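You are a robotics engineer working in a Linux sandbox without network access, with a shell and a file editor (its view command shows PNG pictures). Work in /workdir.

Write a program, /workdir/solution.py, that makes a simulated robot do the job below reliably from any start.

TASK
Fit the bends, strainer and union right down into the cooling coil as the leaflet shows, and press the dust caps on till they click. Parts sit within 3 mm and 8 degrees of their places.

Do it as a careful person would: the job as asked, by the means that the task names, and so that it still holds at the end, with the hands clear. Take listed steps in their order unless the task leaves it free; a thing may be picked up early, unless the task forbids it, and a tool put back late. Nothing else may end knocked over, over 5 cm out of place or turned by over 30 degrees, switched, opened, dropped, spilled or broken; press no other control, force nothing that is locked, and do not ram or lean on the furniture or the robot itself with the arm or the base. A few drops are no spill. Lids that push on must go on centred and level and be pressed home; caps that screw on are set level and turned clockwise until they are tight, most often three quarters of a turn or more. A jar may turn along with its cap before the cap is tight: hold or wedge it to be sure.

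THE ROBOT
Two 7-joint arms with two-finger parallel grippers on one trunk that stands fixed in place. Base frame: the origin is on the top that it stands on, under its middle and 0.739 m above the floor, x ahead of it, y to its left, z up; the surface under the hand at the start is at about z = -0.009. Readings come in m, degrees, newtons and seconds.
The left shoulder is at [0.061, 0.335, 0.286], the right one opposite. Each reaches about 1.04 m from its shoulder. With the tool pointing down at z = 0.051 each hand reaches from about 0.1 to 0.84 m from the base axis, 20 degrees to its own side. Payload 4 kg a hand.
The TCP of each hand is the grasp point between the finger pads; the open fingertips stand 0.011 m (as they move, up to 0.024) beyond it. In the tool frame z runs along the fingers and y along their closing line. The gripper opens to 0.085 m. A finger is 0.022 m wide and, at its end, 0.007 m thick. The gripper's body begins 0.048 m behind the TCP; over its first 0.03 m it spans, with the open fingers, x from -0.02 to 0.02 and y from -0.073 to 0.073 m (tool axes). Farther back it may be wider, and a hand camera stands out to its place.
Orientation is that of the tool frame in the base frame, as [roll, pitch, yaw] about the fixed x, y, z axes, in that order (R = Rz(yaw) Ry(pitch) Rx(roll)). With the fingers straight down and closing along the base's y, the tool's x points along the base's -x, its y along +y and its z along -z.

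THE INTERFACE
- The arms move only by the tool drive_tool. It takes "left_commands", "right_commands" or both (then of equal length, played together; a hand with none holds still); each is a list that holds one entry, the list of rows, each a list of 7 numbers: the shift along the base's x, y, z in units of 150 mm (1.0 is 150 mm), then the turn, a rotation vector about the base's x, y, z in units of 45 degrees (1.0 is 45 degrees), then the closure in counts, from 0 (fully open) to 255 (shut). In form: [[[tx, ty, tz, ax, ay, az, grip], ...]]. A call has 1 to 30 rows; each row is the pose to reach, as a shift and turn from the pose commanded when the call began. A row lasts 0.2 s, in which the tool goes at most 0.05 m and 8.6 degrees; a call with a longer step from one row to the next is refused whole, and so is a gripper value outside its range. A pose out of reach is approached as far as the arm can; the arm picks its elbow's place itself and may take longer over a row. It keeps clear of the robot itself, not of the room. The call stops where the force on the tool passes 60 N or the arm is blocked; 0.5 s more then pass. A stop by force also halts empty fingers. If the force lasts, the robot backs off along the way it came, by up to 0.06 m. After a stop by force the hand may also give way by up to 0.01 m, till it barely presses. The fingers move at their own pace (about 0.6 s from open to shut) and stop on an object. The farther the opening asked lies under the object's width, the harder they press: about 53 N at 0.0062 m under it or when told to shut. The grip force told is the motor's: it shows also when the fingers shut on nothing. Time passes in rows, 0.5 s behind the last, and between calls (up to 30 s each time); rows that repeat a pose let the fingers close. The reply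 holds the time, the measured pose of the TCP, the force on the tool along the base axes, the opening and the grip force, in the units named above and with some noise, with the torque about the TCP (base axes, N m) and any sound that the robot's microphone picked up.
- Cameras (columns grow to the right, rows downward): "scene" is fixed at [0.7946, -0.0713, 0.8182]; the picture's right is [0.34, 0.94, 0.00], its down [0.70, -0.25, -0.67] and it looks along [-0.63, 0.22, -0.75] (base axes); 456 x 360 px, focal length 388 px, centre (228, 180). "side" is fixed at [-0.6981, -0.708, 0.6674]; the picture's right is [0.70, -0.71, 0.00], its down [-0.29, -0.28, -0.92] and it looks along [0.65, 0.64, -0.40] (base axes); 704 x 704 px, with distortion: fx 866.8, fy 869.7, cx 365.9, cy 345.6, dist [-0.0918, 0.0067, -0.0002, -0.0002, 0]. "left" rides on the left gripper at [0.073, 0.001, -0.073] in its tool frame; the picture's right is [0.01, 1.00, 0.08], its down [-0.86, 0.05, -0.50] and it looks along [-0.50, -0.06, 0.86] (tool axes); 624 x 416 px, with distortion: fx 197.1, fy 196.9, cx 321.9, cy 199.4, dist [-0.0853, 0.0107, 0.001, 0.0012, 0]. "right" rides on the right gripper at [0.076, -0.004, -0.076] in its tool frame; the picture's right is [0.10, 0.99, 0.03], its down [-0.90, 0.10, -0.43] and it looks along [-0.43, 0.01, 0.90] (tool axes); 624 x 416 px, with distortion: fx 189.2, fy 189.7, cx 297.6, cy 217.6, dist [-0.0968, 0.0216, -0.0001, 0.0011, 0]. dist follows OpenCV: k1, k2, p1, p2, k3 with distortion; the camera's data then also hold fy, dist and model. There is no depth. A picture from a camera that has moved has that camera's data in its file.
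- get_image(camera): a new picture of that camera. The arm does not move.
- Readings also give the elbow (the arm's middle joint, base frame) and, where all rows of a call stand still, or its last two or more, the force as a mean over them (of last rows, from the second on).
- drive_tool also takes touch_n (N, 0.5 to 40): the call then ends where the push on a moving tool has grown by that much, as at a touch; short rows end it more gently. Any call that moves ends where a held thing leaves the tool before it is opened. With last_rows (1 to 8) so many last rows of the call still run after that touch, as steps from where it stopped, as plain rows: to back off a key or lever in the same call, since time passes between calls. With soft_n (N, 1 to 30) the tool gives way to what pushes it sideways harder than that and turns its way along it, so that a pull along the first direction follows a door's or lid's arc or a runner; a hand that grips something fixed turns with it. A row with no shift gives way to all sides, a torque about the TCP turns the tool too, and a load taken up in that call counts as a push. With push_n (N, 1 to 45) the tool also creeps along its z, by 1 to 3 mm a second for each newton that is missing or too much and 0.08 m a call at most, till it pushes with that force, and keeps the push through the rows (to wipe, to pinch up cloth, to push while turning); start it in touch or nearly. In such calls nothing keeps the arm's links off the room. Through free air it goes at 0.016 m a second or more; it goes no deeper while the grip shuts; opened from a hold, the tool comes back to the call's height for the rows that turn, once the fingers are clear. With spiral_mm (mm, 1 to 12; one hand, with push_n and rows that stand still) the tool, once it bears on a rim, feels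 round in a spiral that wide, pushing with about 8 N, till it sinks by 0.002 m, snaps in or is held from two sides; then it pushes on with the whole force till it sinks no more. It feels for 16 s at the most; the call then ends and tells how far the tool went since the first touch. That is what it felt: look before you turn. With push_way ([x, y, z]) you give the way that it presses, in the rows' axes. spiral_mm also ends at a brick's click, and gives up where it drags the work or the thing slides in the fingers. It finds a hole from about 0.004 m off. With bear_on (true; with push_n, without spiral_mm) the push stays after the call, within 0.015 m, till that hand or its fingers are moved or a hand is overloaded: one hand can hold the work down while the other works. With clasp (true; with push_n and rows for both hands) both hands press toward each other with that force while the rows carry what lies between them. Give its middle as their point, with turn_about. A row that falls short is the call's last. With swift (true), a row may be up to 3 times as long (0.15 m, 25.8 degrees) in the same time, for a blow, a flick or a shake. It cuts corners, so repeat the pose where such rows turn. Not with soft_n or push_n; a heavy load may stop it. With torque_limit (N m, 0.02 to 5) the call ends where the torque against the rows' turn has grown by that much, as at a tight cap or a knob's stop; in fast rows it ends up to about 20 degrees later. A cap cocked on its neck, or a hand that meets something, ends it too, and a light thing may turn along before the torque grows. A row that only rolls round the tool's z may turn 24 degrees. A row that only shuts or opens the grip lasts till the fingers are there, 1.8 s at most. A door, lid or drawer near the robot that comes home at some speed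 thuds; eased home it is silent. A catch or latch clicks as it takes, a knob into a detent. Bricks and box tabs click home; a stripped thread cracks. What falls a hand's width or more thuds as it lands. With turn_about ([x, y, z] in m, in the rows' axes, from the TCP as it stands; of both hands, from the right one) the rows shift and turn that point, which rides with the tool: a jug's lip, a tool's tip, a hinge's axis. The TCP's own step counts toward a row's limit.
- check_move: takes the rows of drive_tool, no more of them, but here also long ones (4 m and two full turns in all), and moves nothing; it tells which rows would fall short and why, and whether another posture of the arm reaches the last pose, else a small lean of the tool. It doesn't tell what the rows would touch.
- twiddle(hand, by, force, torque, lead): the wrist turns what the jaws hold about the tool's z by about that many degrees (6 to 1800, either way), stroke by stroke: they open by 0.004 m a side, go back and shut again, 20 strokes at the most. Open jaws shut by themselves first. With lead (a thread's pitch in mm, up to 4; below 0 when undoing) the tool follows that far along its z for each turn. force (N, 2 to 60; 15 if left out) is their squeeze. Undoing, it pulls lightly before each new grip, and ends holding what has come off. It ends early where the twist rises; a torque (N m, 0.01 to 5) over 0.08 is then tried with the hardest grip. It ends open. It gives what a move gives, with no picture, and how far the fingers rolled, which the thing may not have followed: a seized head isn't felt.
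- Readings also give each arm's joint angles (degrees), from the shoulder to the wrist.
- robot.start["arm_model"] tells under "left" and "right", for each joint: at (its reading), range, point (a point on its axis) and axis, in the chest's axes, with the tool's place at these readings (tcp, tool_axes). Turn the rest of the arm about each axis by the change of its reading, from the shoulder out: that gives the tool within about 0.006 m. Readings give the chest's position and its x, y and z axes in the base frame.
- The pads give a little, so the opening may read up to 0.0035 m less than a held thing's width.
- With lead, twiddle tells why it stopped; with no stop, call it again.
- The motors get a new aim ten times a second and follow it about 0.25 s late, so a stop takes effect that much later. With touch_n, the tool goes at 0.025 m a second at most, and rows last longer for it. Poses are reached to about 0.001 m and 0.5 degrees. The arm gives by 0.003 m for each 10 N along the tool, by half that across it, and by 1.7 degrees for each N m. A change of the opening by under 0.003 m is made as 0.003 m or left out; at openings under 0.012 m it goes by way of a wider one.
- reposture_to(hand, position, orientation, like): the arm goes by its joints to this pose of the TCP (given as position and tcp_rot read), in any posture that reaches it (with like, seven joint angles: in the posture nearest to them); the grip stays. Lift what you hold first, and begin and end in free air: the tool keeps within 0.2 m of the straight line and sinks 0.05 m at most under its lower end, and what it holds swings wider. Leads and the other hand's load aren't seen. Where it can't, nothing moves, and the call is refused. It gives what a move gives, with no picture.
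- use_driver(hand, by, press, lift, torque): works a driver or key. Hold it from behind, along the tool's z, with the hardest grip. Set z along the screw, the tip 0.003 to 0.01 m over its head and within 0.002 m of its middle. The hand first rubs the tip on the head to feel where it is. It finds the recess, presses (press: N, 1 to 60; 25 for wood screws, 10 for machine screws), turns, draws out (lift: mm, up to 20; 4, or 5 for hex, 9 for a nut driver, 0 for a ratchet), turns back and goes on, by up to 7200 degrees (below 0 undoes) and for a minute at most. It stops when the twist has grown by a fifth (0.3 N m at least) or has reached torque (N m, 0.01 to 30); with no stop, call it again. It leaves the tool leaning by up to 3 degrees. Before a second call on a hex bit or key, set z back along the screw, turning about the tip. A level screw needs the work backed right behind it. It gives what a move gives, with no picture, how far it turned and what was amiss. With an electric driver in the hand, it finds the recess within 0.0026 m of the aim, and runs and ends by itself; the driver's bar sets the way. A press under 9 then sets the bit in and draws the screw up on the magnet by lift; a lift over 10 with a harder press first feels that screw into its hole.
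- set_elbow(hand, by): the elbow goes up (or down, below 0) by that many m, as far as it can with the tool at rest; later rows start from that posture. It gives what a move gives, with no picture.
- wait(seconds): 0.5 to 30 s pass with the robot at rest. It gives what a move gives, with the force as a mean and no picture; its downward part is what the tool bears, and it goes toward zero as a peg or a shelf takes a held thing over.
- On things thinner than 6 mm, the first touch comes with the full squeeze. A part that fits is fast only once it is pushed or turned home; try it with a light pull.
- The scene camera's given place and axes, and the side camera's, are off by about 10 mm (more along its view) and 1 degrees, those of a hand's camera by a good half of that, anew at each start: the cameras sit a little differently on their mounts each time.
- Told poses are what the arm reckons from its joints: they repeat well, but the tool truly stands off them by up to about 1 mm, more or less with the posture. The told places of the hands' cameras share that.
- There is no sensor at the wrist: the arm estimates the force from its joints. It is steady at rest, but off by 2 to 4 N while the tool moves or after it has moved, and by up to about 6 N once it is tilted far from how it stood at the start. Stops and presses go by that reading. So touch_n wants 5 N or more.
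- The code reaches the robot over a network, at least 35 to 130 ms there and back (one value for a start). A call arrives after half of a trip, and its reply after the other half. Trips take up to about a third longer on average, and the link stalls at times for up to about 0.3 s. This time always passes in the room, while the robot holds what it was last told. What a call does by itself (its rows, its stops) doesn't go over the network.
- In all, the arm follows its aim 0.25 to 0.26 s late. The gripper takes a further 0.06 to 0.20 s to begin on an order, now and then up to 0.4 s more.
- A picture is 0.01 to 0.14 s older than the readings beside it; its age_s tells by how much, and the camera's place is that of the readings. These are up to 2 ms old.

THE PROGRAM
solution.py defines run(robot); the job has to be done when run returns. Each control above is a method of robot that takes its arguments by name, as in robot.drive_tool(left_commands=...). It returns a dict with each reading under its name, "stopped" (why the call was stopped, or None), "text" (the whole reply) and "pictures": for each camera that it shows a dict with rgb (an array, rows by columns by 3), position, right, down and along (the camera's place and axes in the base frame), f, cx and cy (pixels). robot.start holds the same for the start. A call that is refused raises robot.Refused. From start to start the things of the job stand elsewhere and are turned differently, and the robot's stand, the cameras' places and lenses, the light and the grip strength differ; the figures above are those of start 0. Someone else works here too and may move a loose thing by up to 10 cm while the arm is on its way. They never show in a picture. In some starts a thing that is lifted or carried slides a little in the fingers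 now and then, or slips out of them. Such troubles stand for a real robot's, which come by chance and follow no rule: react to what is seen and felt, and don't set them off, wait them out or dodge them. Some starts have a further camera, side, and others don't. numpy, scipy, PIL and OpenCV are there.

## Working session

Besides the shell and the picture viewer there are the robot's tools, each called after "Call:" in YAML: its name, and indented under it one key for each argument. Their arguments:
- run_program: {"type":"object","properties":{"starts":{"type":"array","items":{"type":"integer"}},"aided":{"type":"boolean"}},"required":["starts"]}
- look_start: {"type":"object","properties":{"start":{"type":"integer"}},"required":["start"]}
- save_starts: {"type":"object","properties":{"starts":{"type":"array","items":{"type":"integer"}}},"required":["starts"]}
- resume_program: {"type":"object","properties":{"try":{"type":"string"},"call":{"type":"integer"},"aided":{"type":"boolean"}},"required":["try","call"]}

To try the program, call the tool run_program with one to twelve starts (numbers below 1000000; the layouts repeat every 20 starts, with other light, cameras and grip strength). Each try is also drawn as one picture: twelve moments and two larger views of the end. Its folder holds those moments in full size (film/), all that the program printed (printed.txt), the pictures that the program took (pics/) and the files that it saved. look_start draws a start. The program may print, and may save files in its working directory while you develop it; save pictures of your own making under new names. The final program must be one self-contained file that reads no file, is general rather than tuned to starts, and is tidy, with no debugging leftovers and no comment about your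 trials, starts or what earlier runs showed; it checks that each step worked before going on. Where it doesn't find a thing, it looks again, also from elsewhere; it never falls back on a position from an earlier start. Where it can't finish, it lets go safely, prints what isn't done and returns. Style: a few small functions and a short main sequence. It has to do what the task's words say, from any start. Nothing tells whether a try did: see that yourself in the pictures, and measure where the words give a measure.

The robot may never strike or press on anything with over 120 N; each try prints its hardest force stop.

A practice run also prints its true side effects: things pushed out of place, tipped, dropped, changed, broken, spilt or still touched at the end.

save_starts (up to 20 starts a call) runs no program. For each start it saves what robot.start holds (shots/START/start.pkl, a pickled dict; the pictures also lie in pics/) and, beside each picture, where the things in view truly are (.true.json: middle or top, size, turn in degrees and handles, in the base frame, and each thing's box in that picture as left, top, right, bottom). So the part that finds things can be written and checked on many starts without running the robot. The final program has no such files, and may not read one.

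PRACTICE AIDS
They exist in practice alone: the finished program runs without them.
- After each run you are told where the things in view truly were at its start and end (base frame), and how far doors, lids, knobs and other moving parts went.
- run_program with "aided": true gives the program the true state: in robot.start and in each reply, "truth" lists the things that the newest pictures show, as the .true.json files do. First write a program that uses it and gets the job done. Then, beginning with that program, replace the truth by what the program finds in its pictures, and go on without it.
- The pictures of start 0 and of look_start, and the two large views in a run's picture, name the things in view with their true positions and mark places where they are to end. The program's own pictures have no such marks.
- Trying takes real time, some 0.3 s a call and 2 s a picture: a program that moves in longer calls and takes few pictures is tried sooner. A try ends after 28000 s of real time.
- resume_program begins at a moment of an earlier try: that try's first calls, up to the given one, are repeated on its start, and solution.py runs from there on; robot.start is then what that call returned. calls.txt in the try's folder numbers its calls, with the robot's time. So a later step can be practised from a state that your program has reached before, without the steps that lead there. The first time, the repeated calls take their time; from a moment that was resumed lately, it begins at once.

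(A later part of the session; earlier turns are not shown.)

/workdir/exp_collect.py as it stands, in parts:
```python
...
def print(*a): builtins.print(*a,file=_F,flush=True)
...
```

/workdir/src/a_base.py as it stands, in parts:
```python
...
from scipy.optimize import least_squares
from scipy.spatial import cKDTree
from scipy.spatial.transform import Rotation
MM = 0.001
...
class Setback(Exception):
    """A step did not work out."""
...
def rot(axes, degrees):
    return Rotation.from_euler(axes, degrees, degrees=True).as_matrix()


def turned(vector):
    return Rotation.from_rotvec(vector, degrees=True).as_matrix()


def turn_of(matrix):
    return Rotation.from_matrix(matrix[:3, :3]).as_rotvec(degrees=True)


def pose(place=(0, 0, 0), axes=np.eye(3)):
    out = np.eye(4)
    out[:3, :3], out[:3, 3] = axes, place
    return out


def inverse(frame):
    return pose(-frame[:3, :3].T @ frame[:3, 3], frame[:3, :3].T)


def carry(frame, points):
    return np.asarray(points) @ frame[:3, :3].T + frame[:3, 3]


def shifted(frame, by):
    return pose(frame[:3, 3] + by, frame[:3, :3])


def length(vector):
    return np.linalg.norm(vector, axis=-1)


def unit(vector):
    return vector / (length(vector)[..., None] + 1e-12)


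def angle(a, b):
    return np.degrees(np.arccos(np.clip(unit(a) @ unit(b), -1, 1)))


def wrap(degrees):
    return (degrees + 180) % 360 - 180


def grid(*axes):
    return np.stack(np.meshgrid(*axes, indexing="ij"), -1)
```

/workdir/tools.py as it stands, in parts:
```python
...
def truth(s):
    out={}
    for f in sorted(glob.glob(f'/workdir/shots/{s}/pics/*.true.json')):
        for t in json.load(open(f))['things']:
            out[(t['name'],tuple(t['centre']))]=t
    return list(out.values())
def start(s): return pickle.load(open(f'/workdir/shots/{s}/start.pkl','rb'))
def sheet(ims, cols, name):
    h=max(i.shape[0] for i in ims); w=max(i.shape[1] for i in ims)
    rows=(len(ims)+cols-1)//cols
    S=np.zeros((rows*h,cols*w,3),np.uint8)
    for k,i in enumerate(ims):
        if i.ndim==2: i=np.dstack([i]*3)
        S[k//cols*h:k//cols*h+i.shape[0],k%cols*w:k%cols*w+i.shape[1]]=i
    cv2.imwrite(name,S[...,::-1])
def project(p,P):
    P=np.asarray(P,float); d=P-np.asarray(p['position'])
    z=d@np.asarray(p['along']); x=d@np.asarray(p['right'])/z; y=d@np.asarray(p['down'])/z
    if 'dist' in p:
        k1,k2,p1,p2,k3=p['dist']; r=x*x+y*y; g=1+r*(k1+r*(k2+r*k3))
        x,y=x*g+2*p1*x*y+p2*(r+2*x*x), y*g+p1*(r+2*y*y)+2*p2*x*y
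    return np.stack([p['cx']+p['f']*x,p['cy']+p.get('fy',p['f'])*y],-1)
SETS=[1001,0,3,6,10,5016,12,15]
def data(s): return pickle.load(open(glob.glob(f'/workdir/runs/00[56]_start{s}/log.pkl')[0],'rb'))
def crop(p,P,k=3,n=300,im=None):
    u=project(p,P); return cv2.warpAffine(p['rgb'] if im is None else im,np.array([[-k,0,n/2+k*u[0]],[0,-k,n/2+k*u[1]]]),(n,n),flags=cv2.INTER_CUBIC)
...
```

```bash
cd /workdir && python3 -c "
from tools import *
for s in SETS[:3]:
    D=data(s)
    print(s,[(p['tag'],p['hand'][0]) for p in D['pics']])
D=data(3)
for p in D['pics']:
    if p['tag'] in('survey','first'): print(p['tag'],p['hand'],p['p'],np.round(p['R'][:,0],2))
P=[p['rgb'] for p in D['pics'] if p['tag']=='survey']
sheet(P[:9],3,'v/a.png')
P=[p['rgb'] for p in D['pics'] if p['tag']=='part']
sheet(P[::3][:9],3,'v/b.png')
"; cat exp_collect.py | tail -50
```

```text
1001 [('first', 'r'), ('survey', 'r'), ('survey', 'r'), ('coil', 'r'), ('coil', 'r'), ('coil', 'r'), ('coil', 'r'), ('coil', 'r'), ('coil', 'r'), ('part', 'r'), ('part', 'r'), ('part', 'r'), ('part', 'r'), ('part', 'r'), ('part', 'r'), ('part', 'r'), ('part', 'r'), ('part', 'r'), ('part', 'r'), ('part', 'r'), ('part', 'r'), ('part', 'r'), ('part', 'r'), ('part', 'r'), ('first', 'l'), ('survey', 'l'), ('survey', 'l'), ('coil', 'l'), ('coil', 'l'), ('coil', 'l'), ('coil', 'l'), ('coil', 'l'), ('coil', 'l'), ('part', 'l'), ('part', 'l'), ('part', 'l'), ('part', 'l'), ('part', 'l'), ('part', 'l'), ('part', 'l'), ('part', 'l'), ('part', 'l')]
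0 [('first', 'r'), ('survey', 'r'), ('survey', 'r'), ('coil', 'r'), ('coil', 'r'), ('coil', 'r'), ('coil', 'r'), ('coil', 'r'), ('coil', 'r'), ('part', 'r'), ('part', 'r'), ('part', 'r'), ('part', 'r'), ('part', 'r'), ('part', 'r'), ('part', 'r'), ('part', 'r'), ('part', 'r'), ('part', 'r'), ('part', 'r'), ('part', 'r'), ('part', 'r'), ('part', 'r'), ('part', 'r'), ('part', 'r'), ('part', 'r'), ('part', 'r'), ('low', 'r'), ('first', 'l'), ('survey', 'l'), ('survey', 'l'), ('coil', 'l'), ('coil', 'l'), ('coil', 'l'), ('coil', 'l'), ('coil', 'l'), ('coil', 'l'), ('part', 'l'), ('part', 'l'), ('part', 'l'), ('part', 'l'), ('part', 'l'), ('part', 'l')]
3 [('first', 'r'), ('survey', 'r'), ('survey', 'r'), ('coil', 'r'), ('coil', 'r'), ('coil', 'r'), ('coil', 'r'), ('coil', 'r'), ('coil', 'r'), ('part', 'r'), ('part', 'r'), ('part', 'r'), ('part', 'r'), ('part', 'r'), ('part', 'r'), ('part', 'r'), ('part', 'r'), ('part', 'r'), ('part', 'r'), ('part', 'r'), ('part', 'r'), ('part', 'r'), ('part', 'r'), ('part', 'r'), ('part', 'r'), ('part', 'r'), ('part', 'r'), ('part', 'r'), ('part', 'r'), ('part', 'r'), ('part', 'r'), ('part', 'r'), ('part', 'r'), ('low', 'r'), ('first', 'l'), ('survey', 'l'), ('survey', 'l'), ('coil', 'l'), ('coil', 'l'), ('coil', 'l'), ('coil', 'l'), ('coil', 'l'), ('coil', 'l'), ('part', 'l'), ('part', 'l'), ('part', 'l')]
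first right [0.3299 0.0198 0.3004] [-1.  0.  0.]
survey right [ 0.3799 -0.0151  0.2194] [-0.87  0.5  -0.  ]
survey right [ 0.3802 -0.2153  0.2199] [-0.87  0.5  -0.  ]
first left [0.3305 0.0201 0.2999] [-1.  0. -0.]
survey left [0.3804 0.1847 0.2197] [-0.87 -0.5  -0.  ]
survey left [0.3794 0.3854 0.22  ] [-0.87 -0.5  -0.  ]
    T=robot.start['truth']
    g=lambda n:[t for t in T if n in t['name']]
    A={h:Arm(robot,h) for h in SIDE}
    def park(h): A[h].jump([0.36,0.5*SIDE[h],0.45],rot('z',-60*SIDE[h])@DOWN)
    park('left'); 
    coil=g('small cool')[0]; c=np.array(coil['centre']); top=coil['foot_top_z'][1]; c[2]=top; board=coil['foot_top_z'][0]
    M=rot('z',coil['yaw']+90); touch={}
    done=[]
    for h in ['right','left']:
        a=A[h]; sg=SIDE[h]
        a.jump([0.33,0.02,0.3],DOWN); snap(a,'first')
        for y in [0.1,0.3]:
            a.jump([0.38,c[1]+sg*y,0.22],rot('z',sg*30)@DOWN); snap(a,'survey')
        for yaw in [0,90,180,270]:
            R=rot('z',sg*yaw)@DOWN; p=c+[0,0,0.11]+0.02*-R[:,0]
            if not ok(h,p,R): print('skip',yaw); continue
            if yaw==0: a.jump(p,R)
            else: a.go(p,R)
            snap(a,'coil')
        for lean in [25,-30]:
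            R=rot('z',sg*20)@rot('y',lean)@DOWN; p=c-R[:,2]*0.07
            if ok(h,p,R) and a.jump(p+[0,0,.06],R): a.go(p,R); snap(a,'coil'); a.go(p+[0,0,.06],R)
        p=c+M@[0.10,0,0.1]; a.jump(p,M@DOWN); p[2]=board+0.032; a.go(p,M@DOWN,grip=255,hold=3)
        p[2]-=0.02; a.go(p,step=0.001,touch_n=6); touch[h]=(a.p,a.f)
        p[2]=0.22; a.go(p,grip=0)
        for t in g('copper')+g('brass')+g('dust'):
            q=np.array(t['centre']); l=M.T@(q-c)
            if t in done: continue
            if 'bend' in t['name'] and abs(l[0])<.065 and l[1]<.3 and sum(d.get('rack',0) for d in done)>=2: continue
            if 'bend' in t['name'] and abs(l[0])<.065 and l[1]<.3: t['rack']=1
            V=[]
            for yaw in [-10,-100,100,170,50,-50]:
                R=rot('z',yaw)@DOWN; p=q+[0,0,0.07]; p[2]=max(p[2],top+.025 if l[1]>.27 or abs(l[1])<.22 else 0)
                for e in SIDE.values():
                    d=p[:2]-[.06,.33*e]; n=np.linalg.norm(d)
                    if n<.18: p[:2]+=d/n*(.18-n)
                if ok(h,p,R) and p[0]+0.1*R[0,0]>0.08 and len(V)<3: V.append((p,R))
            if len(V)<3: continue
            done.append(t)
            for p,R in V:
                if not a.jump([p[0],p[1],.2],R): continue
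                a.go(p,R); snap(a,'part',thing=t); a.go([p[0],p[1],.2],R,hold=0)
        if h=='right':
            for t in g('union')+g('strainer'):
                q=np.array(t['centre']); l=M.T@(q-c)
                if l[1]>-.25: continue
                R=rot('z',125)@rot('y',-42)@DOWN; p=q-R[:,2]*0.03+[0,0,.01]
                if ok(h,p,R) and a.jump(p+[0,0,.15],R): a.go(p,R); snap(a,'low',thing=t); a.go(p+[0,0,.15],R)
        park(h)
    dump(touch=touch,truth=T)
```

View /workdir/v/a.png

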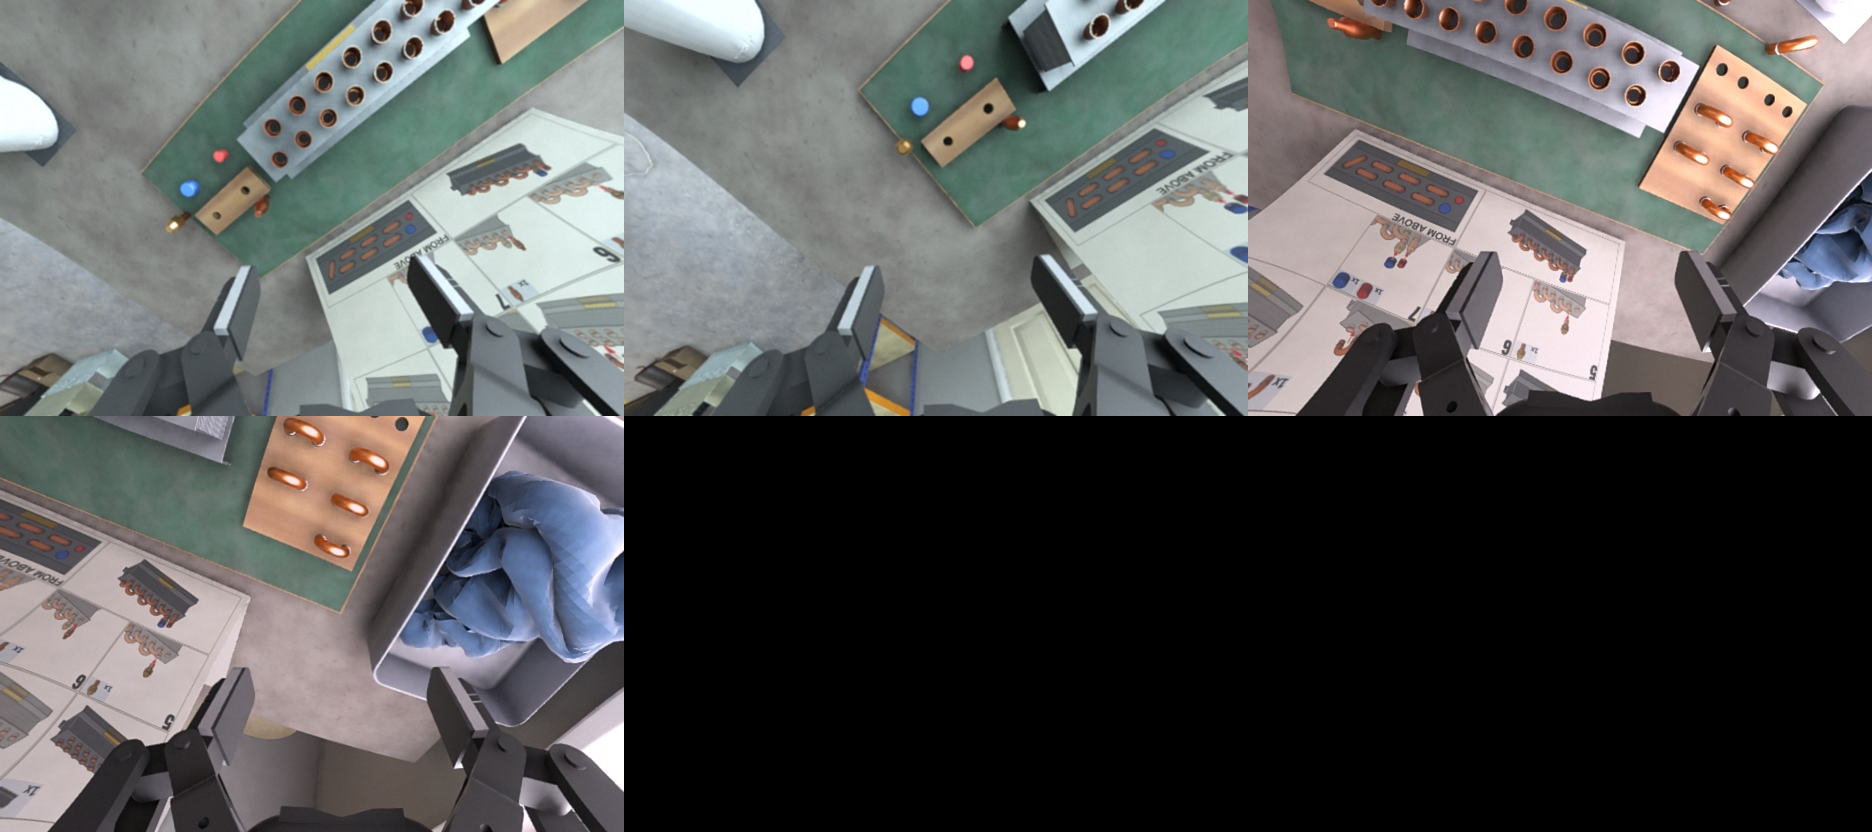

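View /workdir/v/b.png

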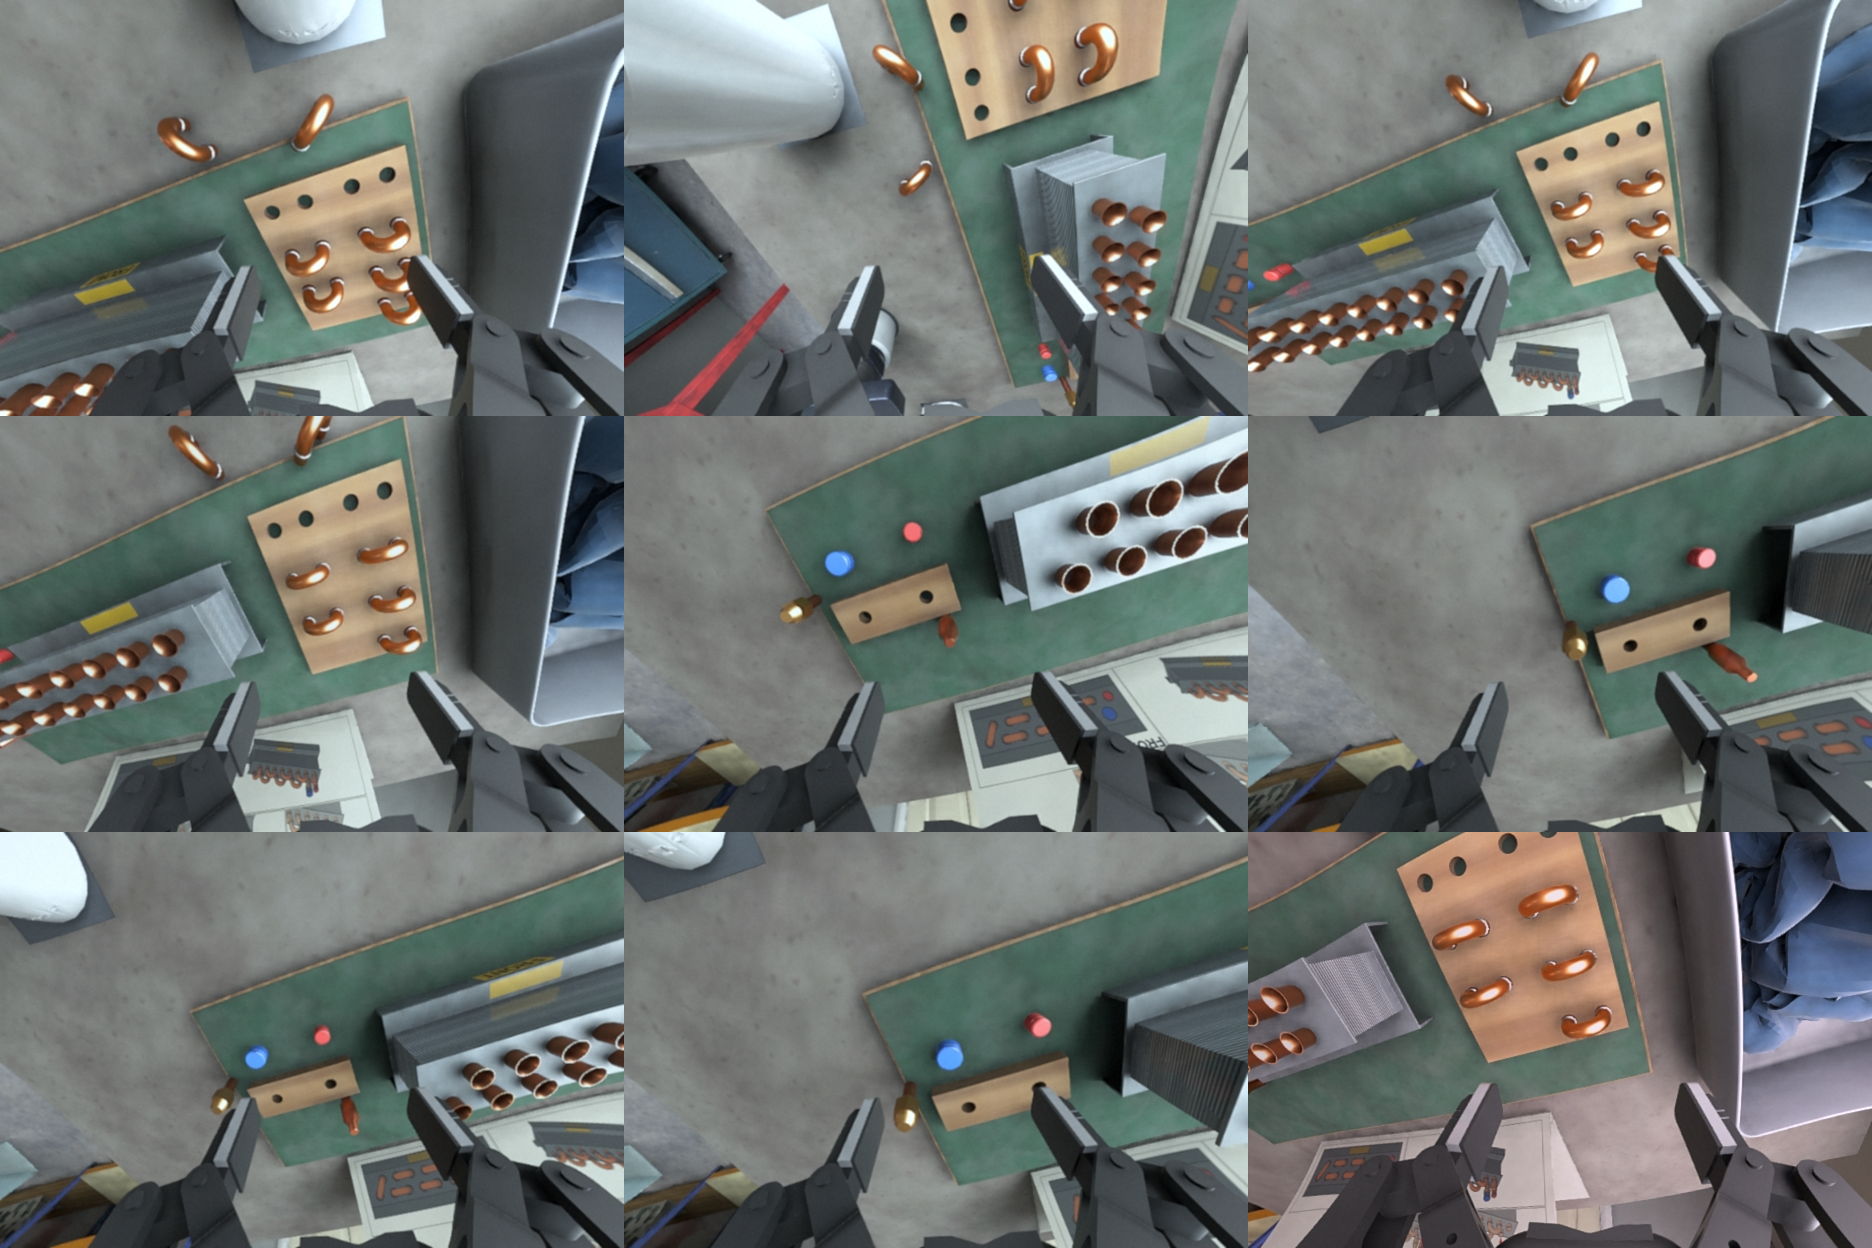

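View /workdir/start0/pics/000_side.png

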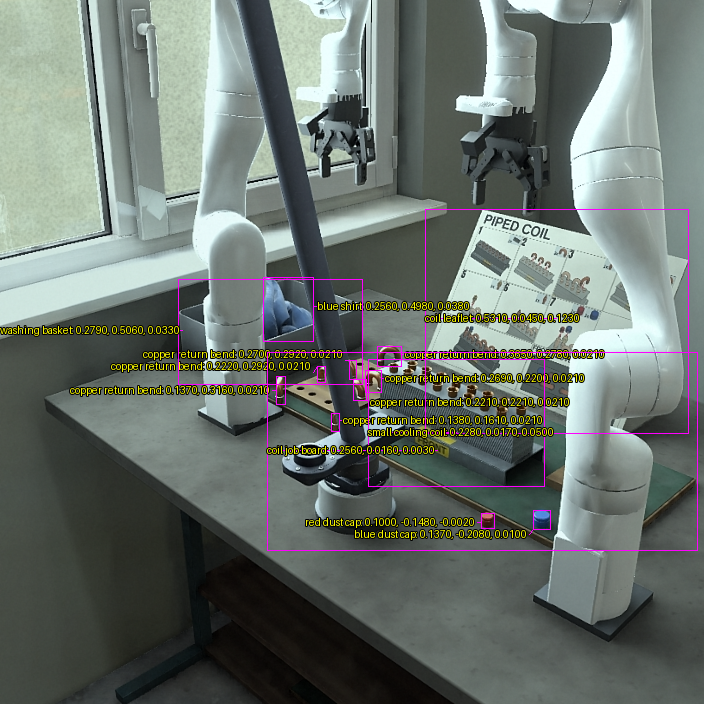

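```bash
cd /workdir && python3 -c "
from tools import *
from scipy.spatial.transform import Rotation as Rot
print([t for t in truth(1) if 'bend' in t['name']][:2])
print([t for t in truth(1) if 'leaflet' in t['name']])
L=np.array([start(s)['left_position'] for s in range(20)]);R=np.array([start(s)['right_position'] for s in range(20)])
print(L.min(0),L.max(0),R.min(0),R.max(0),(L-R)[:,1].min())
C=[]
for s in range(20):
    o=start(s)
    for cam,p in o['pictures'].items():
        if cam in('side','scene'):
            for h in ('left','right'):
                P=np.array(o[h+'_position'])+[-.02,0,.1]; d=P-p['position']; u=project(p,P); H,W=p['rgb'].shape[:2]
                if 40<u[0]<W-40 and 40<u[1]<H-40: C.append((p['f']/np.linalg.norm(d),abs(d[1])/np.linalg.norm(d),s,cam,h))
C=[c for c in C if c[1]>.7]; C.sort(reverse=True); print(C[:6])
ims=[]
for k,_,s,cam,h in C[:6]:
    o=start(s); p=o['pictures'][cam]; P=np.array(o[h+'_position'])+[-.02,0,.1]
    ims.append(crop(p,P,1600/k,500)[::-1,::-1])
sheet(ims,3,'v/a.png')
"
```

```text
[{'name': 'copper return bend', 'centre': [0.16, 0.221, 0.002], 'size': [0.042, 0.012, 0.037], 'yaw': 105.0, 'tilt': 91, 'foot_top_z': [-0.004, 0.009], 'box': [381, 333, 400, 345]}, {'name': 'copper return bend', 'centre': [0.234, 0.191, 0.026], 'size': [0.042, 0.012, 0.037], 'yaw': 89.0, 'tilt': 0, 'foot_top_z': [0.008, 0.045]}]
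[{'name': 'coil leaflet', 'centre': [0.571, -0.047, 0.129], 'size': [0.42, 0.193, 0.265], 'yaw': -90.0, 'tilt': 0, 'foot_top_z': [-0.004, 0.262], 'box': [338, 271, 714, 713]}]
[0.3157 0.2036 0.3069] [0.5144 0.5753 0.3962] [ 0.3598 -0.1737  0.2691] [0.4491 0.0516 0.392 ] 0.2719
[(np.float64(1087.277422474326), np.float64(0.9091035468220886), 7, 'side', 'right'), (np.float64(1083.7650214035846), np.float64(0.9869750553460285), 11, 'side', 'right'), (np.float64(1079.097169543301), np.float64(0.7262812763169294), 10, 'side', 'right'), (np.float64(1002.8774142527114), np.float64(0.9569076524731733), 13, 'side', 'right'), (np.float64(974.159584281184), np.float64(0.9576652208554174), 6, 'side', 'right'), (np.float64(945.2223138302521), np.float64(0.9313541872180707), 12, 'side', 'right')]
```

View /workdir/v/a.png

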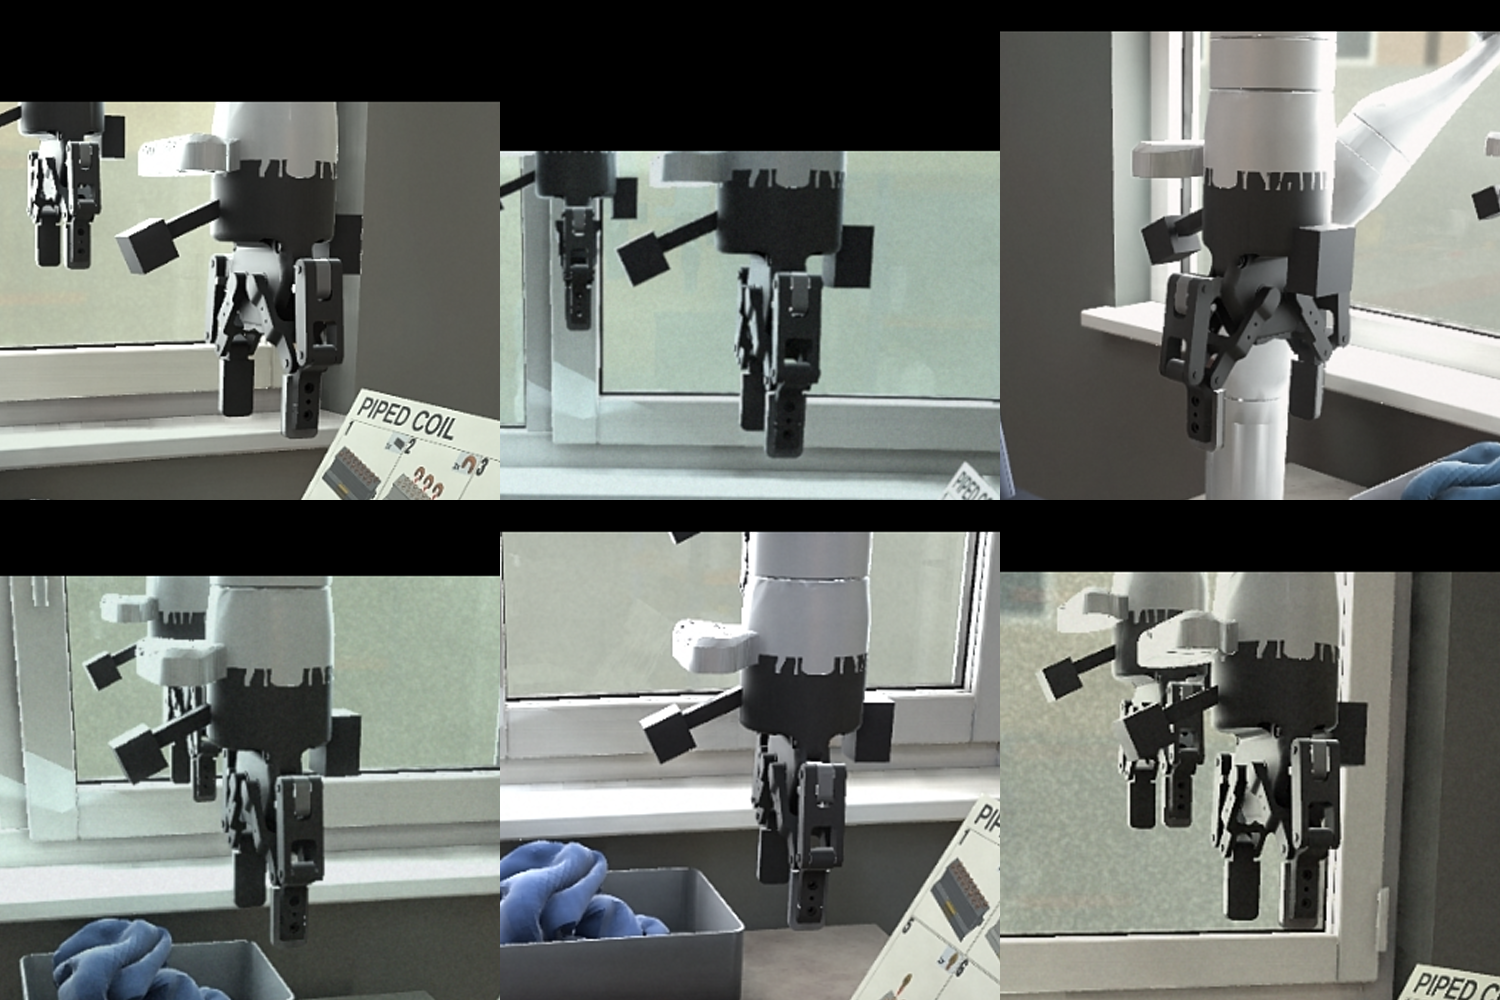

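```bash
cd /workdir && sed -i 's/^from scipy.spatial import cKDTree/from scipy.spatial import cKDTree\nfrom scipy.spatial.distance import cdist/' src/a_base.py && cat >> src/a_base.py <<'EOF'

def line(start, goal, step=0.04):
    """Poses on the straight way from one pose to another."""
    shift, turn = goal[:3, 3] - start[:3, 3], turn_of(goal @ inverse(start))
    count = int(max(length(shift) / step, length(turn) / 8)) + 1
    return [pose(start[:3, 3] + shift * share, turned(turn * share) @ start[:3, :3])
            for share in np.arange(1, count + 1) / count]

EOF
cat > src/b_model.py <<'EOF'

# ---------------------------------------------------------------- the work
# Sizes are nominal; the true scale is measured. The bench frame lies on the board under the
# coil's middle, x away from the coil's front. A part's frame lies at its lower end.

PITCH, RIM, SOCKET_DEPTH, CAP_DEPTH = 31.75 * MM, 100 * MM, 9.5 * MM, 9.5 * MM
SOCKETS = np.array([[(row - 0.5) * PITCH * np.sqrt(0.75), (3.75 - k - row / 2) * PITCH, RIM]
                    for row in (0, 1) for k in range(8)])
NEAR, FAR = SOCKETS[:8], SOCKETS[8:]
CIRCLE = np.array([rot("z", a) @ X for a in range(0, 360, 15)])
BLOCKS = [("table", (-900, -1200, -60), (900, 1200, -12)),      # surface, two corners (mm)
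          ("board", (-112, -337, -12), (172, 337, 0)),
          ("wood", (-115, -340, -12), (175, 340, -0.3)),        # the board's edge
          ("wood", (-80, 180, 0), (110, 325, 14)),              # the bends' rack
          ("wood", (-5, -317, 0), (45, -183, 14)),              # the fittings' holder
          ("steel", (-50, -143, 0), (50, 143, 28)),
          ("steel", (-31, -143, 0), (31, 143, 89)),
          ("other", (-23, -128, 89), (23, 128, 100))]           # the sockets
DOWN = rot("y", 180)


@dataclass
class Grip:
    """Where the pads may take a part: their middle, gap and overlap (mm) and the tool's axes."""
    centre: tuple
    width: float
    overlap: float
    axes: np.ndarray = field(default_factory=lambda: DOWN)
    cost: float = 0


@dataclass(eq=False)
class Kind:
    name: str
    rings: np.ndarray       # its skin, as rings of points along its middle line
    grips: list
    symmetry: int = 15      # it looks the same after this turn about its z

    @property
    def height(self):
        return self.rings[..., 2].max()

    def twins(self):
        return [pose(axes=rot("z", a)) for a in range(0, 360, self.symmetry)]


def lathed(*profile):
    return np.array([CIRCLE * width / 2 + Z * height for height, width in profile]) * MM


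def arched():
    leg = lathed((0, 10), (3, 12.4), (10, 12.7)) + Y * PITCH / 2
    arch = [(CIRCLE * 6.35 * MM + Y * PITCH / 2) @ rot("x", a).T + Z * 17.5 * MM
            for a in range(0, 181, 18)]
    return np.concatenate([leg, arch, leg[::-1] * (1, -1, 1)])


BEND = Kind("bend", arched(), symmetry=180, grips=[
    Grip((0, 0, 33.4), 12.7, 9, rot("z", 90) @ DOWN),
    Grip((0, 0, 17), 44.4, 6, cost=6), Grip((0, 0, 19.5), 44.4, 6, cost=8),
    *(Grip((0, 8 * side, 19.9), 39.8, 4.5, rot("zy", (90 * roll, 90)), cost=10)
      for side, roll in product((1, -1), repeat=2))])
STRAINER = Kind("strainer", lathed((0, 10), (3, 12.4), (15, 12.4), (20, 19), (31, 19), (42, 19),
                                   (48, 9.5), (60, 9.5)), [Grip((0, 0, 36), 19, 7)])
UNION = Kind("union", lathed((0, 10), (3, 12.4), (13, 12.4), (23, 12.4), (23.1, 20.6), (30, 20.6),
                             (38, 20.6), (38.1, 16), (47, 16), (51, 10)),
             [Grip((0, 0, 32), 20.5, 6)])
RED_CAP = Kind("red cap", lathed((0, 16.3), (7, 16.3), (14.5, 16.3), (16, 14)),
               [Grip((0, 0, 9), 16.3, 6)])
BLUE_CAP = Kind("blue cap", lathed((0, 22.8), (7, 22.8), (14.5, 22.8), (16, 20.5)),
                [Grip((0, 0, 9), 22.8, 6)])


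@dataclass(eq=False)
class Step:
    """One part of the leaflet and its seat in the bench frame."""
    name: str
    kind: Kind
    seat: np.ndarray
    clicks: bool = False


def bend_step(name, a, b):
    across = unit(a - b)
    return Step(name, BEND, pose((a + b) / 2 - Z * SOCKET_DEPTH,
                                 np.column_stack([np.cross(across, Z), across, Z])))


def cap_step(cap, fitting, socket):
    return Step(f"{cap.name} on the {fitting.name}", cap,
                pose(socket + Z * (fitting.height - SOCKET_DEPTH - CAP_DEPTH)), clicks=True)


STEPS = [*(bend_step(f"back bend {k // 2 + 1}", FAR[k], FAR[k + 1]) for k in (1, 3, 5)),
         bend_step("cross bend", NEAR[7], FAR[7]),
         *(bend_step(f"front bend {k // 2 + 1}", NEAR[k], NEAR[k + 1]) for k in (1, 3, 5)),
         Step("union", UNION, pose(FAR[0] - Z * SOCKET_DEPTH)),
         Step("strainer", STRAINER, pose(NEAR[0] - Z * SOCKET_DEPTH)),
         cap_step(RED_CAP, STRAINER, NEAR[0]), cap_step(BLUE_CAP, UNION, FAR[0])]


@dataclass(eq=False)
class Part:
    kind: Kind
    frame: np.ndarray
    scale: float

    def at(self, frame):
        return Part(self.kind, frame, self.scale)

    def skin(self):
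        return carry(self.frame, self.kind.rings * self.scale)

    def middle(self):
        return carry(self.frame, Z * self.kind.height * self.scale / 2)

    def balls(self):
        skin = self.skin()
        return np.c_[skin.mean(1), length(skin[:, 0] - skin.mean(1))]


@dataclass
class Bench:
    """What is known of the work: the board with its coil, the parts and the things around."""
    frame: np.ndarray
    scale: float
    basket: tuple = (0.345, 0.08)       # y and z of its near rim
    leaflet: tuple = (0.18, 0, 0)       # x, y and turn of its lower edge
    loose: list = field(default_factory=list)
    done: list = field(default_factory=list)

    def point(self, nominal):
        return carry(self.frame, np.asarray(nominal) * self.scale)

    def seated(self, step):
        frame = pose(self.point(step.seat[:3, 3]), self.frame[:3, :3] @ step.seat[:3, :3])
        return Part(step.kind, frame, self.scale)

    def fitted(self):
        return [self.seated(step) for step in self.done]

    def sheet(self, x, y, turn):
        """The frame of the leaflet's face: z runs up the sheet."""
        return self.frame @ pose((x, y, -0.012 * self.scale), rot("yz", (30, turn)))

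    def blocks(self):
        """All that stands on the table, as boxes: surface, frame and two corners."""
        wall, rim = self.basket
        work = [(surface, self.frame, np.array(corners) * MM * self.scale)
                for surface, *corners in BLOCKS]
        return work + [
            ("other", self.frame, np.array([(-0.125, wall, -0.02), (0.21, wall + 0.25, rim)])),
            ("other", self.frame, np.array([(-0.11, wall + 0.03, 0), (0.2, wall + 0.24, 0.14)])),
            ("other", self.sheet(*self.leaflet), np.array([(0, -0.21, 0), (0.1, 0.21, 0.305)]))]


def box_gap(frame, corners, points):
    """Signed distance of points from a box."""
    out = abs(carry(inverse(frame), points) - corners.mean(0)) - (corners[1] - corners[0]) / 2
    return length(np.maximum(out, 0)) + np.minimum(out.max(-1), 0)


# ---------------------------------------------------------------- the robot's shape

SHOULDER, UPPER_ARM, FOREARM, HAND = np.array([0.06, 0.33, 0.2857]), 0.4208, 0.3143, 0.3094
WIDE_OPEN = 0.0852


def posture(side, tool):
    """Elbow-up joint angles for a tool pose (side: 1 left, -1 right); None if out of reach."""
    x, y, z = tool[:3, 3] - HAND * tool[:3, 2] - SHOULDER * (1, side, 1)
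    out, heading = np.hypot(x, y), np.degrees(np.arctan2(y, x))
    cosine = (out ** 2 + z ** 2 - UPPER_ARM ** 2 - FOREARM ** 2) / (2 * UPPER_ARM * FOREARM)
    if out < 0.1 or not -0.78 < cosine < 0.975:
        return None
    elbow = np.arccos(cosine)
    lift = np.arctan2(out, z) - np.arctan2(FOREARM * np.sin(elbow), UPPER_ARM + FOREARM * cosine)
    lift, elbow = np.degrees([lift, elbow])
    wrist = rot("yz", (lift + elbow, heading)).T @ tool[:3, :3]
    twist, bend, roll = np.degrees([np.arctan2(wrist[1, 2], wrist[0, 2]),
                                    np.arccos(min(wrist[2, 2], 1)),
                                    np.arctan2(wrist[2, 1], -wrist[2, 0])])
    roll = wrap(roll - 180)
    if abs(twist) > 150 or not 8 < bend < 112 or abs(roll) > 163 or abs(heading) > 150:
        return None
    return np.array([-side * heading, lift, 0, elbow, side * twist, bend, side * roll])


def skeleton(side, joints):
    """Shoulder, elbow, wrist and tool pose at these joint angles."""
    q = joints * (-side, 1, side, 1, side, 1, side)
    upper = rot("ZY", q[:2])
    fore = upper @ rot("ZY", q[2:4])
    axes = fore @ rot("ZYZ", q[4:] + (0, 0, 180))
    places = np.cumsum([SHOULDER * (1, side, 1), upper[:, 2] * UPPER_ARM, fore[:, 2] * FOREARM,
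                        axes[:, 2] * HAND], axis=0)
    return *places[:3], pose(places[3], axes)


def rod(a, b, radius, count=8):
    return np.c_[np.linspace(a, b, count), np.full(count, radius)]


def fingertip(width):
    """How far the fingertips stand beyond the TCP."""
    return -0.0325 + np.sqrt(0.05715 ** 2 - (width / 2 - 0.0049) ** 2)


def hand_balls(width):
    """The hand as balls (x, y, z, radius) in the tool frame."""
    y, z = width / 2 / MM, fingertip(width) / MM
    half = [*((x, y + 3.5, z - back, 3.5) for x in (-7.5, 0, 7.5) for back in (3.5, 10, 17, 24, 31)),
            *((x, y + out, z, 0) for x in (-11, 11) for out in (0, 7)),
            *((x, *ball) for x in (-6, 6) for ball in [
                (y + 7, z - 22, 6), (y + 9, z - 33, 8), (y + 8, z - 54, 16), (y + 20, z - 52, 15),
                (40 + 0.4 * y, -45, 18), (45 + 0.25 * y, -70, 18), (20, -62, 18)]),
            (60, 25, -150, 27)]
    body = [(-45, 0, -95, 28), *((0, 0, -back, 47) for back in range(118, 320, 38))]
    return np.vstack([half, np.multiply(half, (1, -1, 1, 1)), body]) * MM


def placed(frame, balls):
    return np.c_[carry(frame, balls[:, :3]), balls[:, 3]]


STAND = np.vstack([rod((0, 0, 0.02), (0, 0, 0.08), 0.06, 2), rod((0, 0, 0.1), (-0.1, 0, 0.6), 0.025, 16),
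                   *(rod(SHOULDER * (1, side, 0), SHOULDER * (1, side, 1), 0.05, 12)
                     for side in (1, -1))])

EOF
cat > src/c_vision.py <<'EOF'

# ---------------------------------------------------------------- pictures

def sample(image, pixels, outside=np.nan):
    return ndimage.map_coordinates(image, [pixels[..., 1], pixels[..., 0]], order=1, cval=outside)


class View:
    """A picture of a hand's camera. The mount is that camera's true offset (mm and degrees)."""

    def __init__(self, picture, mount, robot_balls):
        self.picture, self.mount, self.robot_balls = picture, mount, robot_balls
        self.rgb = cv2.GaussianBlur(picture["rgb"].astype(np.float32), (0, 0), 0.6)
        axes = np.column_stack([picture[key] for key in ("right", "down", "along")])
        self.told = pose(picture["position"], turned(turn_of(axes)))

    def frame(self, mount=None):
        mount = self.mount if mount is None else mount
        return self.told @ pose(mount[:3] * MM, turned(mount[3:]))

    def lens(self):
        p = self.picture
        return np.array([[p["f"], 0, p["cx"] - 0.5], [0, p.get("fy", p["f"]), p["cy"] - 0.5],
                         [0, 0, 1]]), np.array(p.get("dist", [0] * 5), float)

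    def pixels(self, points, mount=None):
        matrix, (k1, k2, p1, p2, k3) = self.lens()
        local = carry(inverse(self.frame(mount)), points)
        x, y = (local[..., k] / np.maximum(local[..., 2], MM) for k in (0, 1))
        r = np.minimum(x * x + y * y, 6)
        gain = 1 + r * (k1 + r * (k2 + r * k3))
        bent = np.stack([x * gain + 2 * p1 * x * y + p2 * (r + 2 * x * x),
                         y * gain + 2 * p2 * x * y + p1 * (r + 2 * y * y)], -1)
        return bent * matrix.diagonal()[:2] + matrix[:2, 2]

    def behind(self, points, balls):
        """Which of these points the balls hide."""
        eye = self.frame()[:3, 3]
        centres = balls[:, :3] - eye
        along = unit(points - eye) @ centres.T
        aside = np.sqrt(np.maximum(length(centres) ** 2 - along ** 2, 0))
        return ((aside < balls[:, 3] + 1.5 * MM) & (along > 0)).any(-1)


# ---------------------------------------------------------------- finding the coil

def spot_coil(view):
    """A first estimate of the bench, from the pattern of the coil's sixteen sockets."""
    cell = 2 * MM
    plane = grid(np.arange(0.08, 0.52, cell), np.arange(-0.4, 0.44, cell), [RIM])[:, :, 0]
    image = np.log(sample(view.rgb[..., 2], view.pixels(plane), 128) + 20)
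    image -= cv2.GaussianBlur(image, (0, 0), 6)
    window = grid(np.arange(-40, 41), np.arange(-72, 73)) * cell
    best, bench = 0.45, None
    for turn, scale in product(range(-20, 21, 2), np.arange(0.84, 1.15, 0.02)):
        pattern = cKDTree((SOCKETS * scale @ rot("z", turn).T)[:, :2])
        gap = pattern.query(window, distance_upper_bound=0.016)[0]
        template = ((gap < 0.016) - 3.2 * (gap < 0.009)).astype(np.float32)
        _, score, _, (j, i) = cv2.minMaxLoc(cv2.matchTemplate(image, template, cv2.TM_CCOEFF_NORMED))
        if score > best:
            best = score
            bench = Bench(pose(plane[i + 40, j + 72] - Z * RIM * scale, rot("z", turn)), scale)
    return bench


def socket_outline(view, bench, socket):
    """Points round an empty socket as the view should show it: in space, as pixels, normals."""
    skin = bench.point(socket + lathed((0, 16), (-11, 13)).reshape(-1, 3))
    pixels = view.pixels(skin)
    hull = cv2.convexHull(pixels.astype(np.float32), returnPoints=False)[:, 0]
    ring = pixels[hull]
    along = unit(np.roll(ring, -1, 0) - ring) + unit(ring - np.roll(ring, 1, 0))
    return skin[hull], ring, unit(along[:, ::-1] * (1, -1))


def edge_shift(image, ring, normals, shift):
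    """The shift that lays an outline on the edge of a dark thing; nan where there is none."""
    for reach in (4, 2):
        steps = np.arange(-reach, reach + 0.1, 0.25)
        inner, outer = (sample(image, (ring + shift)[:, None] + normals[:, None] * (steps + s)[:, None])
                        for s in (-0.75, 0.75))
        rise = np.nan_to_num(outer - inner)
        offsets, clear = steps[rise.argmax(1)], rise.max(1) > 0.12
        if clear.mean() < 0.7 or np.isnan(outer).any():
            return np.full(2, np.nan)
        terms, weights = np.c_[normals, np.ones(len(ring))], clear * 1.0
        for _ in range(4):
            fit = np.linalg.lstsq(terms * weights[:, None], offsets * weights, rcond=None)[0]
            weights = clear / np.hypot(1, (terms @ fit - offsets) / 0.4)
        shift = shift + fit[:2]
    return shift


def find_sockets(view, bench, search, covers):
    """The pixels of the empty sockets' mouths; nan for those that are covered or not seen."""
    image = np.log(view.rgb[..., 2] + 60)
    outlines = {k: socket_outline(view, bench, socket) for k, socket in enumerate(SOCKETS)}
    outlines = {k: outline for k, (skin, *outline) in outlines.items()
                if view.behind(skin, np.vstack([view.robot_balls, *covers])).mean() < 0.15}
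    found = np.full((len(SOCKETS), 2), np.nan)
    if outlines:
        ring, normals = (np.vstack(column)[::3] for column in zip(*outlines.values()))
        shifts = grid(*[np.arange(-search, search + 1, 2.0)] * 2).reshape(-1, 1, 2)
        rise = sample(image, ring + shifts + 2.5 * normals) - sample(image, ring + shifts - 2.5 * normals)
        shift = shifts[np.nansum(np.clip(rise, -0.5, 0.5), 1).argmax(), 0]
        for k, outline in outlines.items():
            found[k] = view.pixels(bench.point(SOCKETS[k])) + edge_shift(image, *outline, shift)
    return found


def fit_coil(views, bench, slack, searches, covers=()):
    """Fit the coil's place and the camera's mount to the sockets seen; tells whether they agree.

    The slack is how far each may be off: the rims' x, y, z (mm), turn, scale (%) and the mount.
    """
    mount, slack = views[0].mount, np.array(slack, float)
    start = np.r_[bench.point(Z * RIM) / MM, turn_of(bench.frame)[2], bench.scale * 100, mount]

    def adopt(change):
        values = start + change * slack
        bench.scale, mount[:] = values[4] / 100, values[5:]
        bench.frame = pose(values[:3] * MM - Z * RIM * bench.scale, rot("z", values[3]))

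    def errors(change):
        adopt(change)
        misses = np.array([view.pixels(bench.point(SOCKETS)) for view in views]) - found
        return np.r_[change / 2, misses[~np.isnan(misses)]]

    change = np.zeros(len(slack))
    for search in searches:
        found = np.array([find_sockets(view, bench, search, covers) for view in views])
        change = least_squares(errors, change, loss="soft_l1", f_scale=0.5).x
        misses = errors(change)[len(slack):]
    agreed = len(misses) >= 2 * len(views) and np.median(abs(misses)) < 1
    adopt(change * agreed)
    return agreed

EOF
cat > src/d_plan.py <<'EOF'

# ---------------------------------------------------------------- planning

HOVER, STAND_OFF = 0.05, 0.012
LEANS = (0, 15, -15, 30, -30, 45, -45, 60, -60, 90, -90)
SPARE_SPOTS = [(0.11, y, 0) for y in (0, -0.1, 0.1, -0.2, -0.28)] + [
    (-0.06, -0.22, 0), (0.02, -0.41, -0.012), (0.12, -0.41, -0.012)]


class Room:
    """All that one arm has to keep clear of."""

    def __init__(self, arm, bench, without=None):
        self.arm, self.blocks, self.costs = arm, bench.blocks(), {}
        things = [STAND, arm.other.balls(),
                  *(part.balls() for part in bench.loose + bench.fitted() if part is not without)]
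        self.balls = np.vstack(things)
        self.firsts = np.cumsum([0] + [len(thing) for thing in things[:-1]])

    def gaps(self, balls):
        """The gap between these balls and each obstacle."""
        centres, radii = balls[:, :3], balls[:, 3]
        boxes = [(box_gap(frame, corners, centres) - radii).min() for _, frame, corners in self.blocks]
        rest = (cdist(centres, self.balls[:, :3]) - radii[:, None]).min(0) - self.balls[:, 3]
        return np.r_[boxes, np.minimum.reduceat(rest, self.firsts)]

    def arm_gaps(self, tool, width, load=None):
        joints = posture(self.arm.side, tool)
        if joints is None:
            return np.array([-1.0])
        _, elbow, wrist, _ = skeleton(self.arm.side, joints)
        hand = np.vstack([self.arm.hand(width)] + ([load.balls()] if load else []))
        return self.gaps(np.vstack([rod(elbow, wrist, 0.05), placed(tool, hand)]))

    def cost(self, tool, widths):
        """How awkward it is to open or shut the fingers at this pose; inf where they can't."""
        key = (np.r_[tool.ravel(), widths].round(4) + 0.0).tobytes()
        if key not in self.costs:
            self.costs[key] = np.inf
            gaps = np.inf
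            for at, width in ((tool, widths[0]), (tool, widths[1]), (hover(tool), widths[1])):
                gaps = np.minimum(gaps, self.arm_gaps(at, width))
                if gaps.min() < 0.8 * MM:
                    return np.inf
            failures = sum(length(turn_of(tool @ inverse(old))) < 20
                           and length(tool[:3, 3] - old[:3, 3]) < 0.02 for old in self.arm.failed)
            self.costs[key] = (3 * np.exp(-gaps / (4 * MM)).sum() + (angle(tool[:3, 2], -Z) / 30) ** 2
                               + (tool[2, 1] / 0.15) ** 2 + 4 * failures)
        return self.costs[key]

    def route(self, start, goal, width, load=None):
        """Poses that lead up, across by the joints, and down to the goal; None if none is free."""
        side, margin = self.arm.side, 0.012 if load else 0.025
        for height in np.arange(0.1, 0.42, 0.025):
            top_a, top_b = (shifted(end, Z * max(height - end[2, 3], 0)) for end in (start, goal))
            a, b = posture(side, top_a), posture(side, top_b)
            if a is None or b is None:
                continue
            across = [skeleton(side, q)[3] for q in np.linspace(a, b, int(abs(b - a).max() / 6) + 3)]
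            upright = line(start, top_a, 0.02) + line(top_b, goal, 0.02)
            if (all(self.arm_gaps(at, width, load).min() > margin for at in across)
                    and all(self.arm_gaps(at, width).min() > -MM for at in upright)):
                return across
        return None


def hover(tool):
    return tool @ pose(-Z * HOVER)


@dataclass
class Plan:
    """How to take a part (hold: the tool's pose in the part's frame) and where to bring it."""
    cost: float
    arm: object
    part: Part
    hold: np.ndarray
    width: float
    opening: float
    goal: np.ndarray


def holds(part):
    """The ways to hold a part: cost, the tool's pose in the part's frame, the width held."""
    for grip, lean in product(part.kind.grips, LEANS):
        width, axes = grip.width * MM * part.scale, grip.axes @ rot("y", lean)
        for extra, aside, overlap in ((0, 0, grip.overlap), (2, 0, 4.5), (3, 7.5, 3.5), (3, -7.5, 3.5)):
            reach = np.array([aside * MM, 0, overlap * MM * part.scale - fingertip(width)])
            hold = pose(np.multiply(grip.centre, MM * part.scale) + axes @ reach, axes)
            for twin in part.kind.twins():
                yield grip.cost + extra, twin @ hold, width


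def plan_move(arms, bench, part, goals):
    """The least awkward way to bring a part to one of these poses in a single grip, or None."""
    best = Plan(60, *[None] * 6)
    rooms = [Room(arm, bench, part) for arm in arms]
    for (cost, hold, width), room in product(sorted(holds(part), key=lambda h: h[0]), rooms):
        arm, take = room.arm, part.frame @ hold
        leans = [angle(tool[:3, 2], -Z) for tool in (take, goals[0] @ hold)]
        cost += 0.7 * arm.parked
        if max(leans) > 66 or cost + sum(np.square(leans)) / 900 >= best.cost:
            continue
        taking, opening = min((room.cost(take, (width, width + play)) + extra, width + play)
                              for play, extra in ((14 * MM, 0), (6 * MM, 2)))
        if cost + taking >= best.cost:
            continue
        for goal in goals:
            put = goal @ hold
            total = cost + taking + room.cost(put, (width, width + 6 * MM))
            if total < best.cost:
                total += abs(posture(arm.side, put) - posture(arm.side, take)).max() / 120
            if total < best.cost - 0.05 and room.route(take, put, width, part.at(inverse(hold))):
                best = Plan(total, arm, part, hold, width, opening, goal)
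    return best if best.arm else None


def spare_poses(arms, bench, part, axes):
    """Poses in which the part, held in this attitude, can be set down on a free spot."""
    room, goals = Room(arms[0], bench, part), []
    lift = -part.at(pose(axes=axes)).skin()[..., 2].min()
    for spot in bench.point(SPARE_SPOTS):
        free = room.gaps(rod(spot + Z * 0.035, spot + Z * 0.05, 0.03, 2)).min() > 0
        if free and length(spot - part.middle()) > 0.04:
            for turn in range(0, 360, 30):
                frame = pose(axes=rot("z", turn) @ axes)
                goals.append(shifted(frame, spot + Z * lift - part.at(frame).middle() * (1, 1, 0)))
    return goals


def plan_step(arms, bench, step):
    """The next move toward a step and whether it seats the part or only sets it out better."""
    parts = sorted((part for part in bench.loose if part.kind is step.kind),
                   key=lambda part: -part.frame[2, 2])
    seats = [bench.seated(step).frame @ twin for twin in step.kind.twins()]
    for stage, part in product(("seat", "stand up", "shift"), parts):
        axes = np.eye(3) if stage == "stand up" else part.frame[:3, :3]
        goals = seats if stage == "seat" else spare_poses(arms, bench, part, axes)
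        plan = goals and plan_move(arms, bench, part, goals)
        if plan:
            return plan, stage == "seat"
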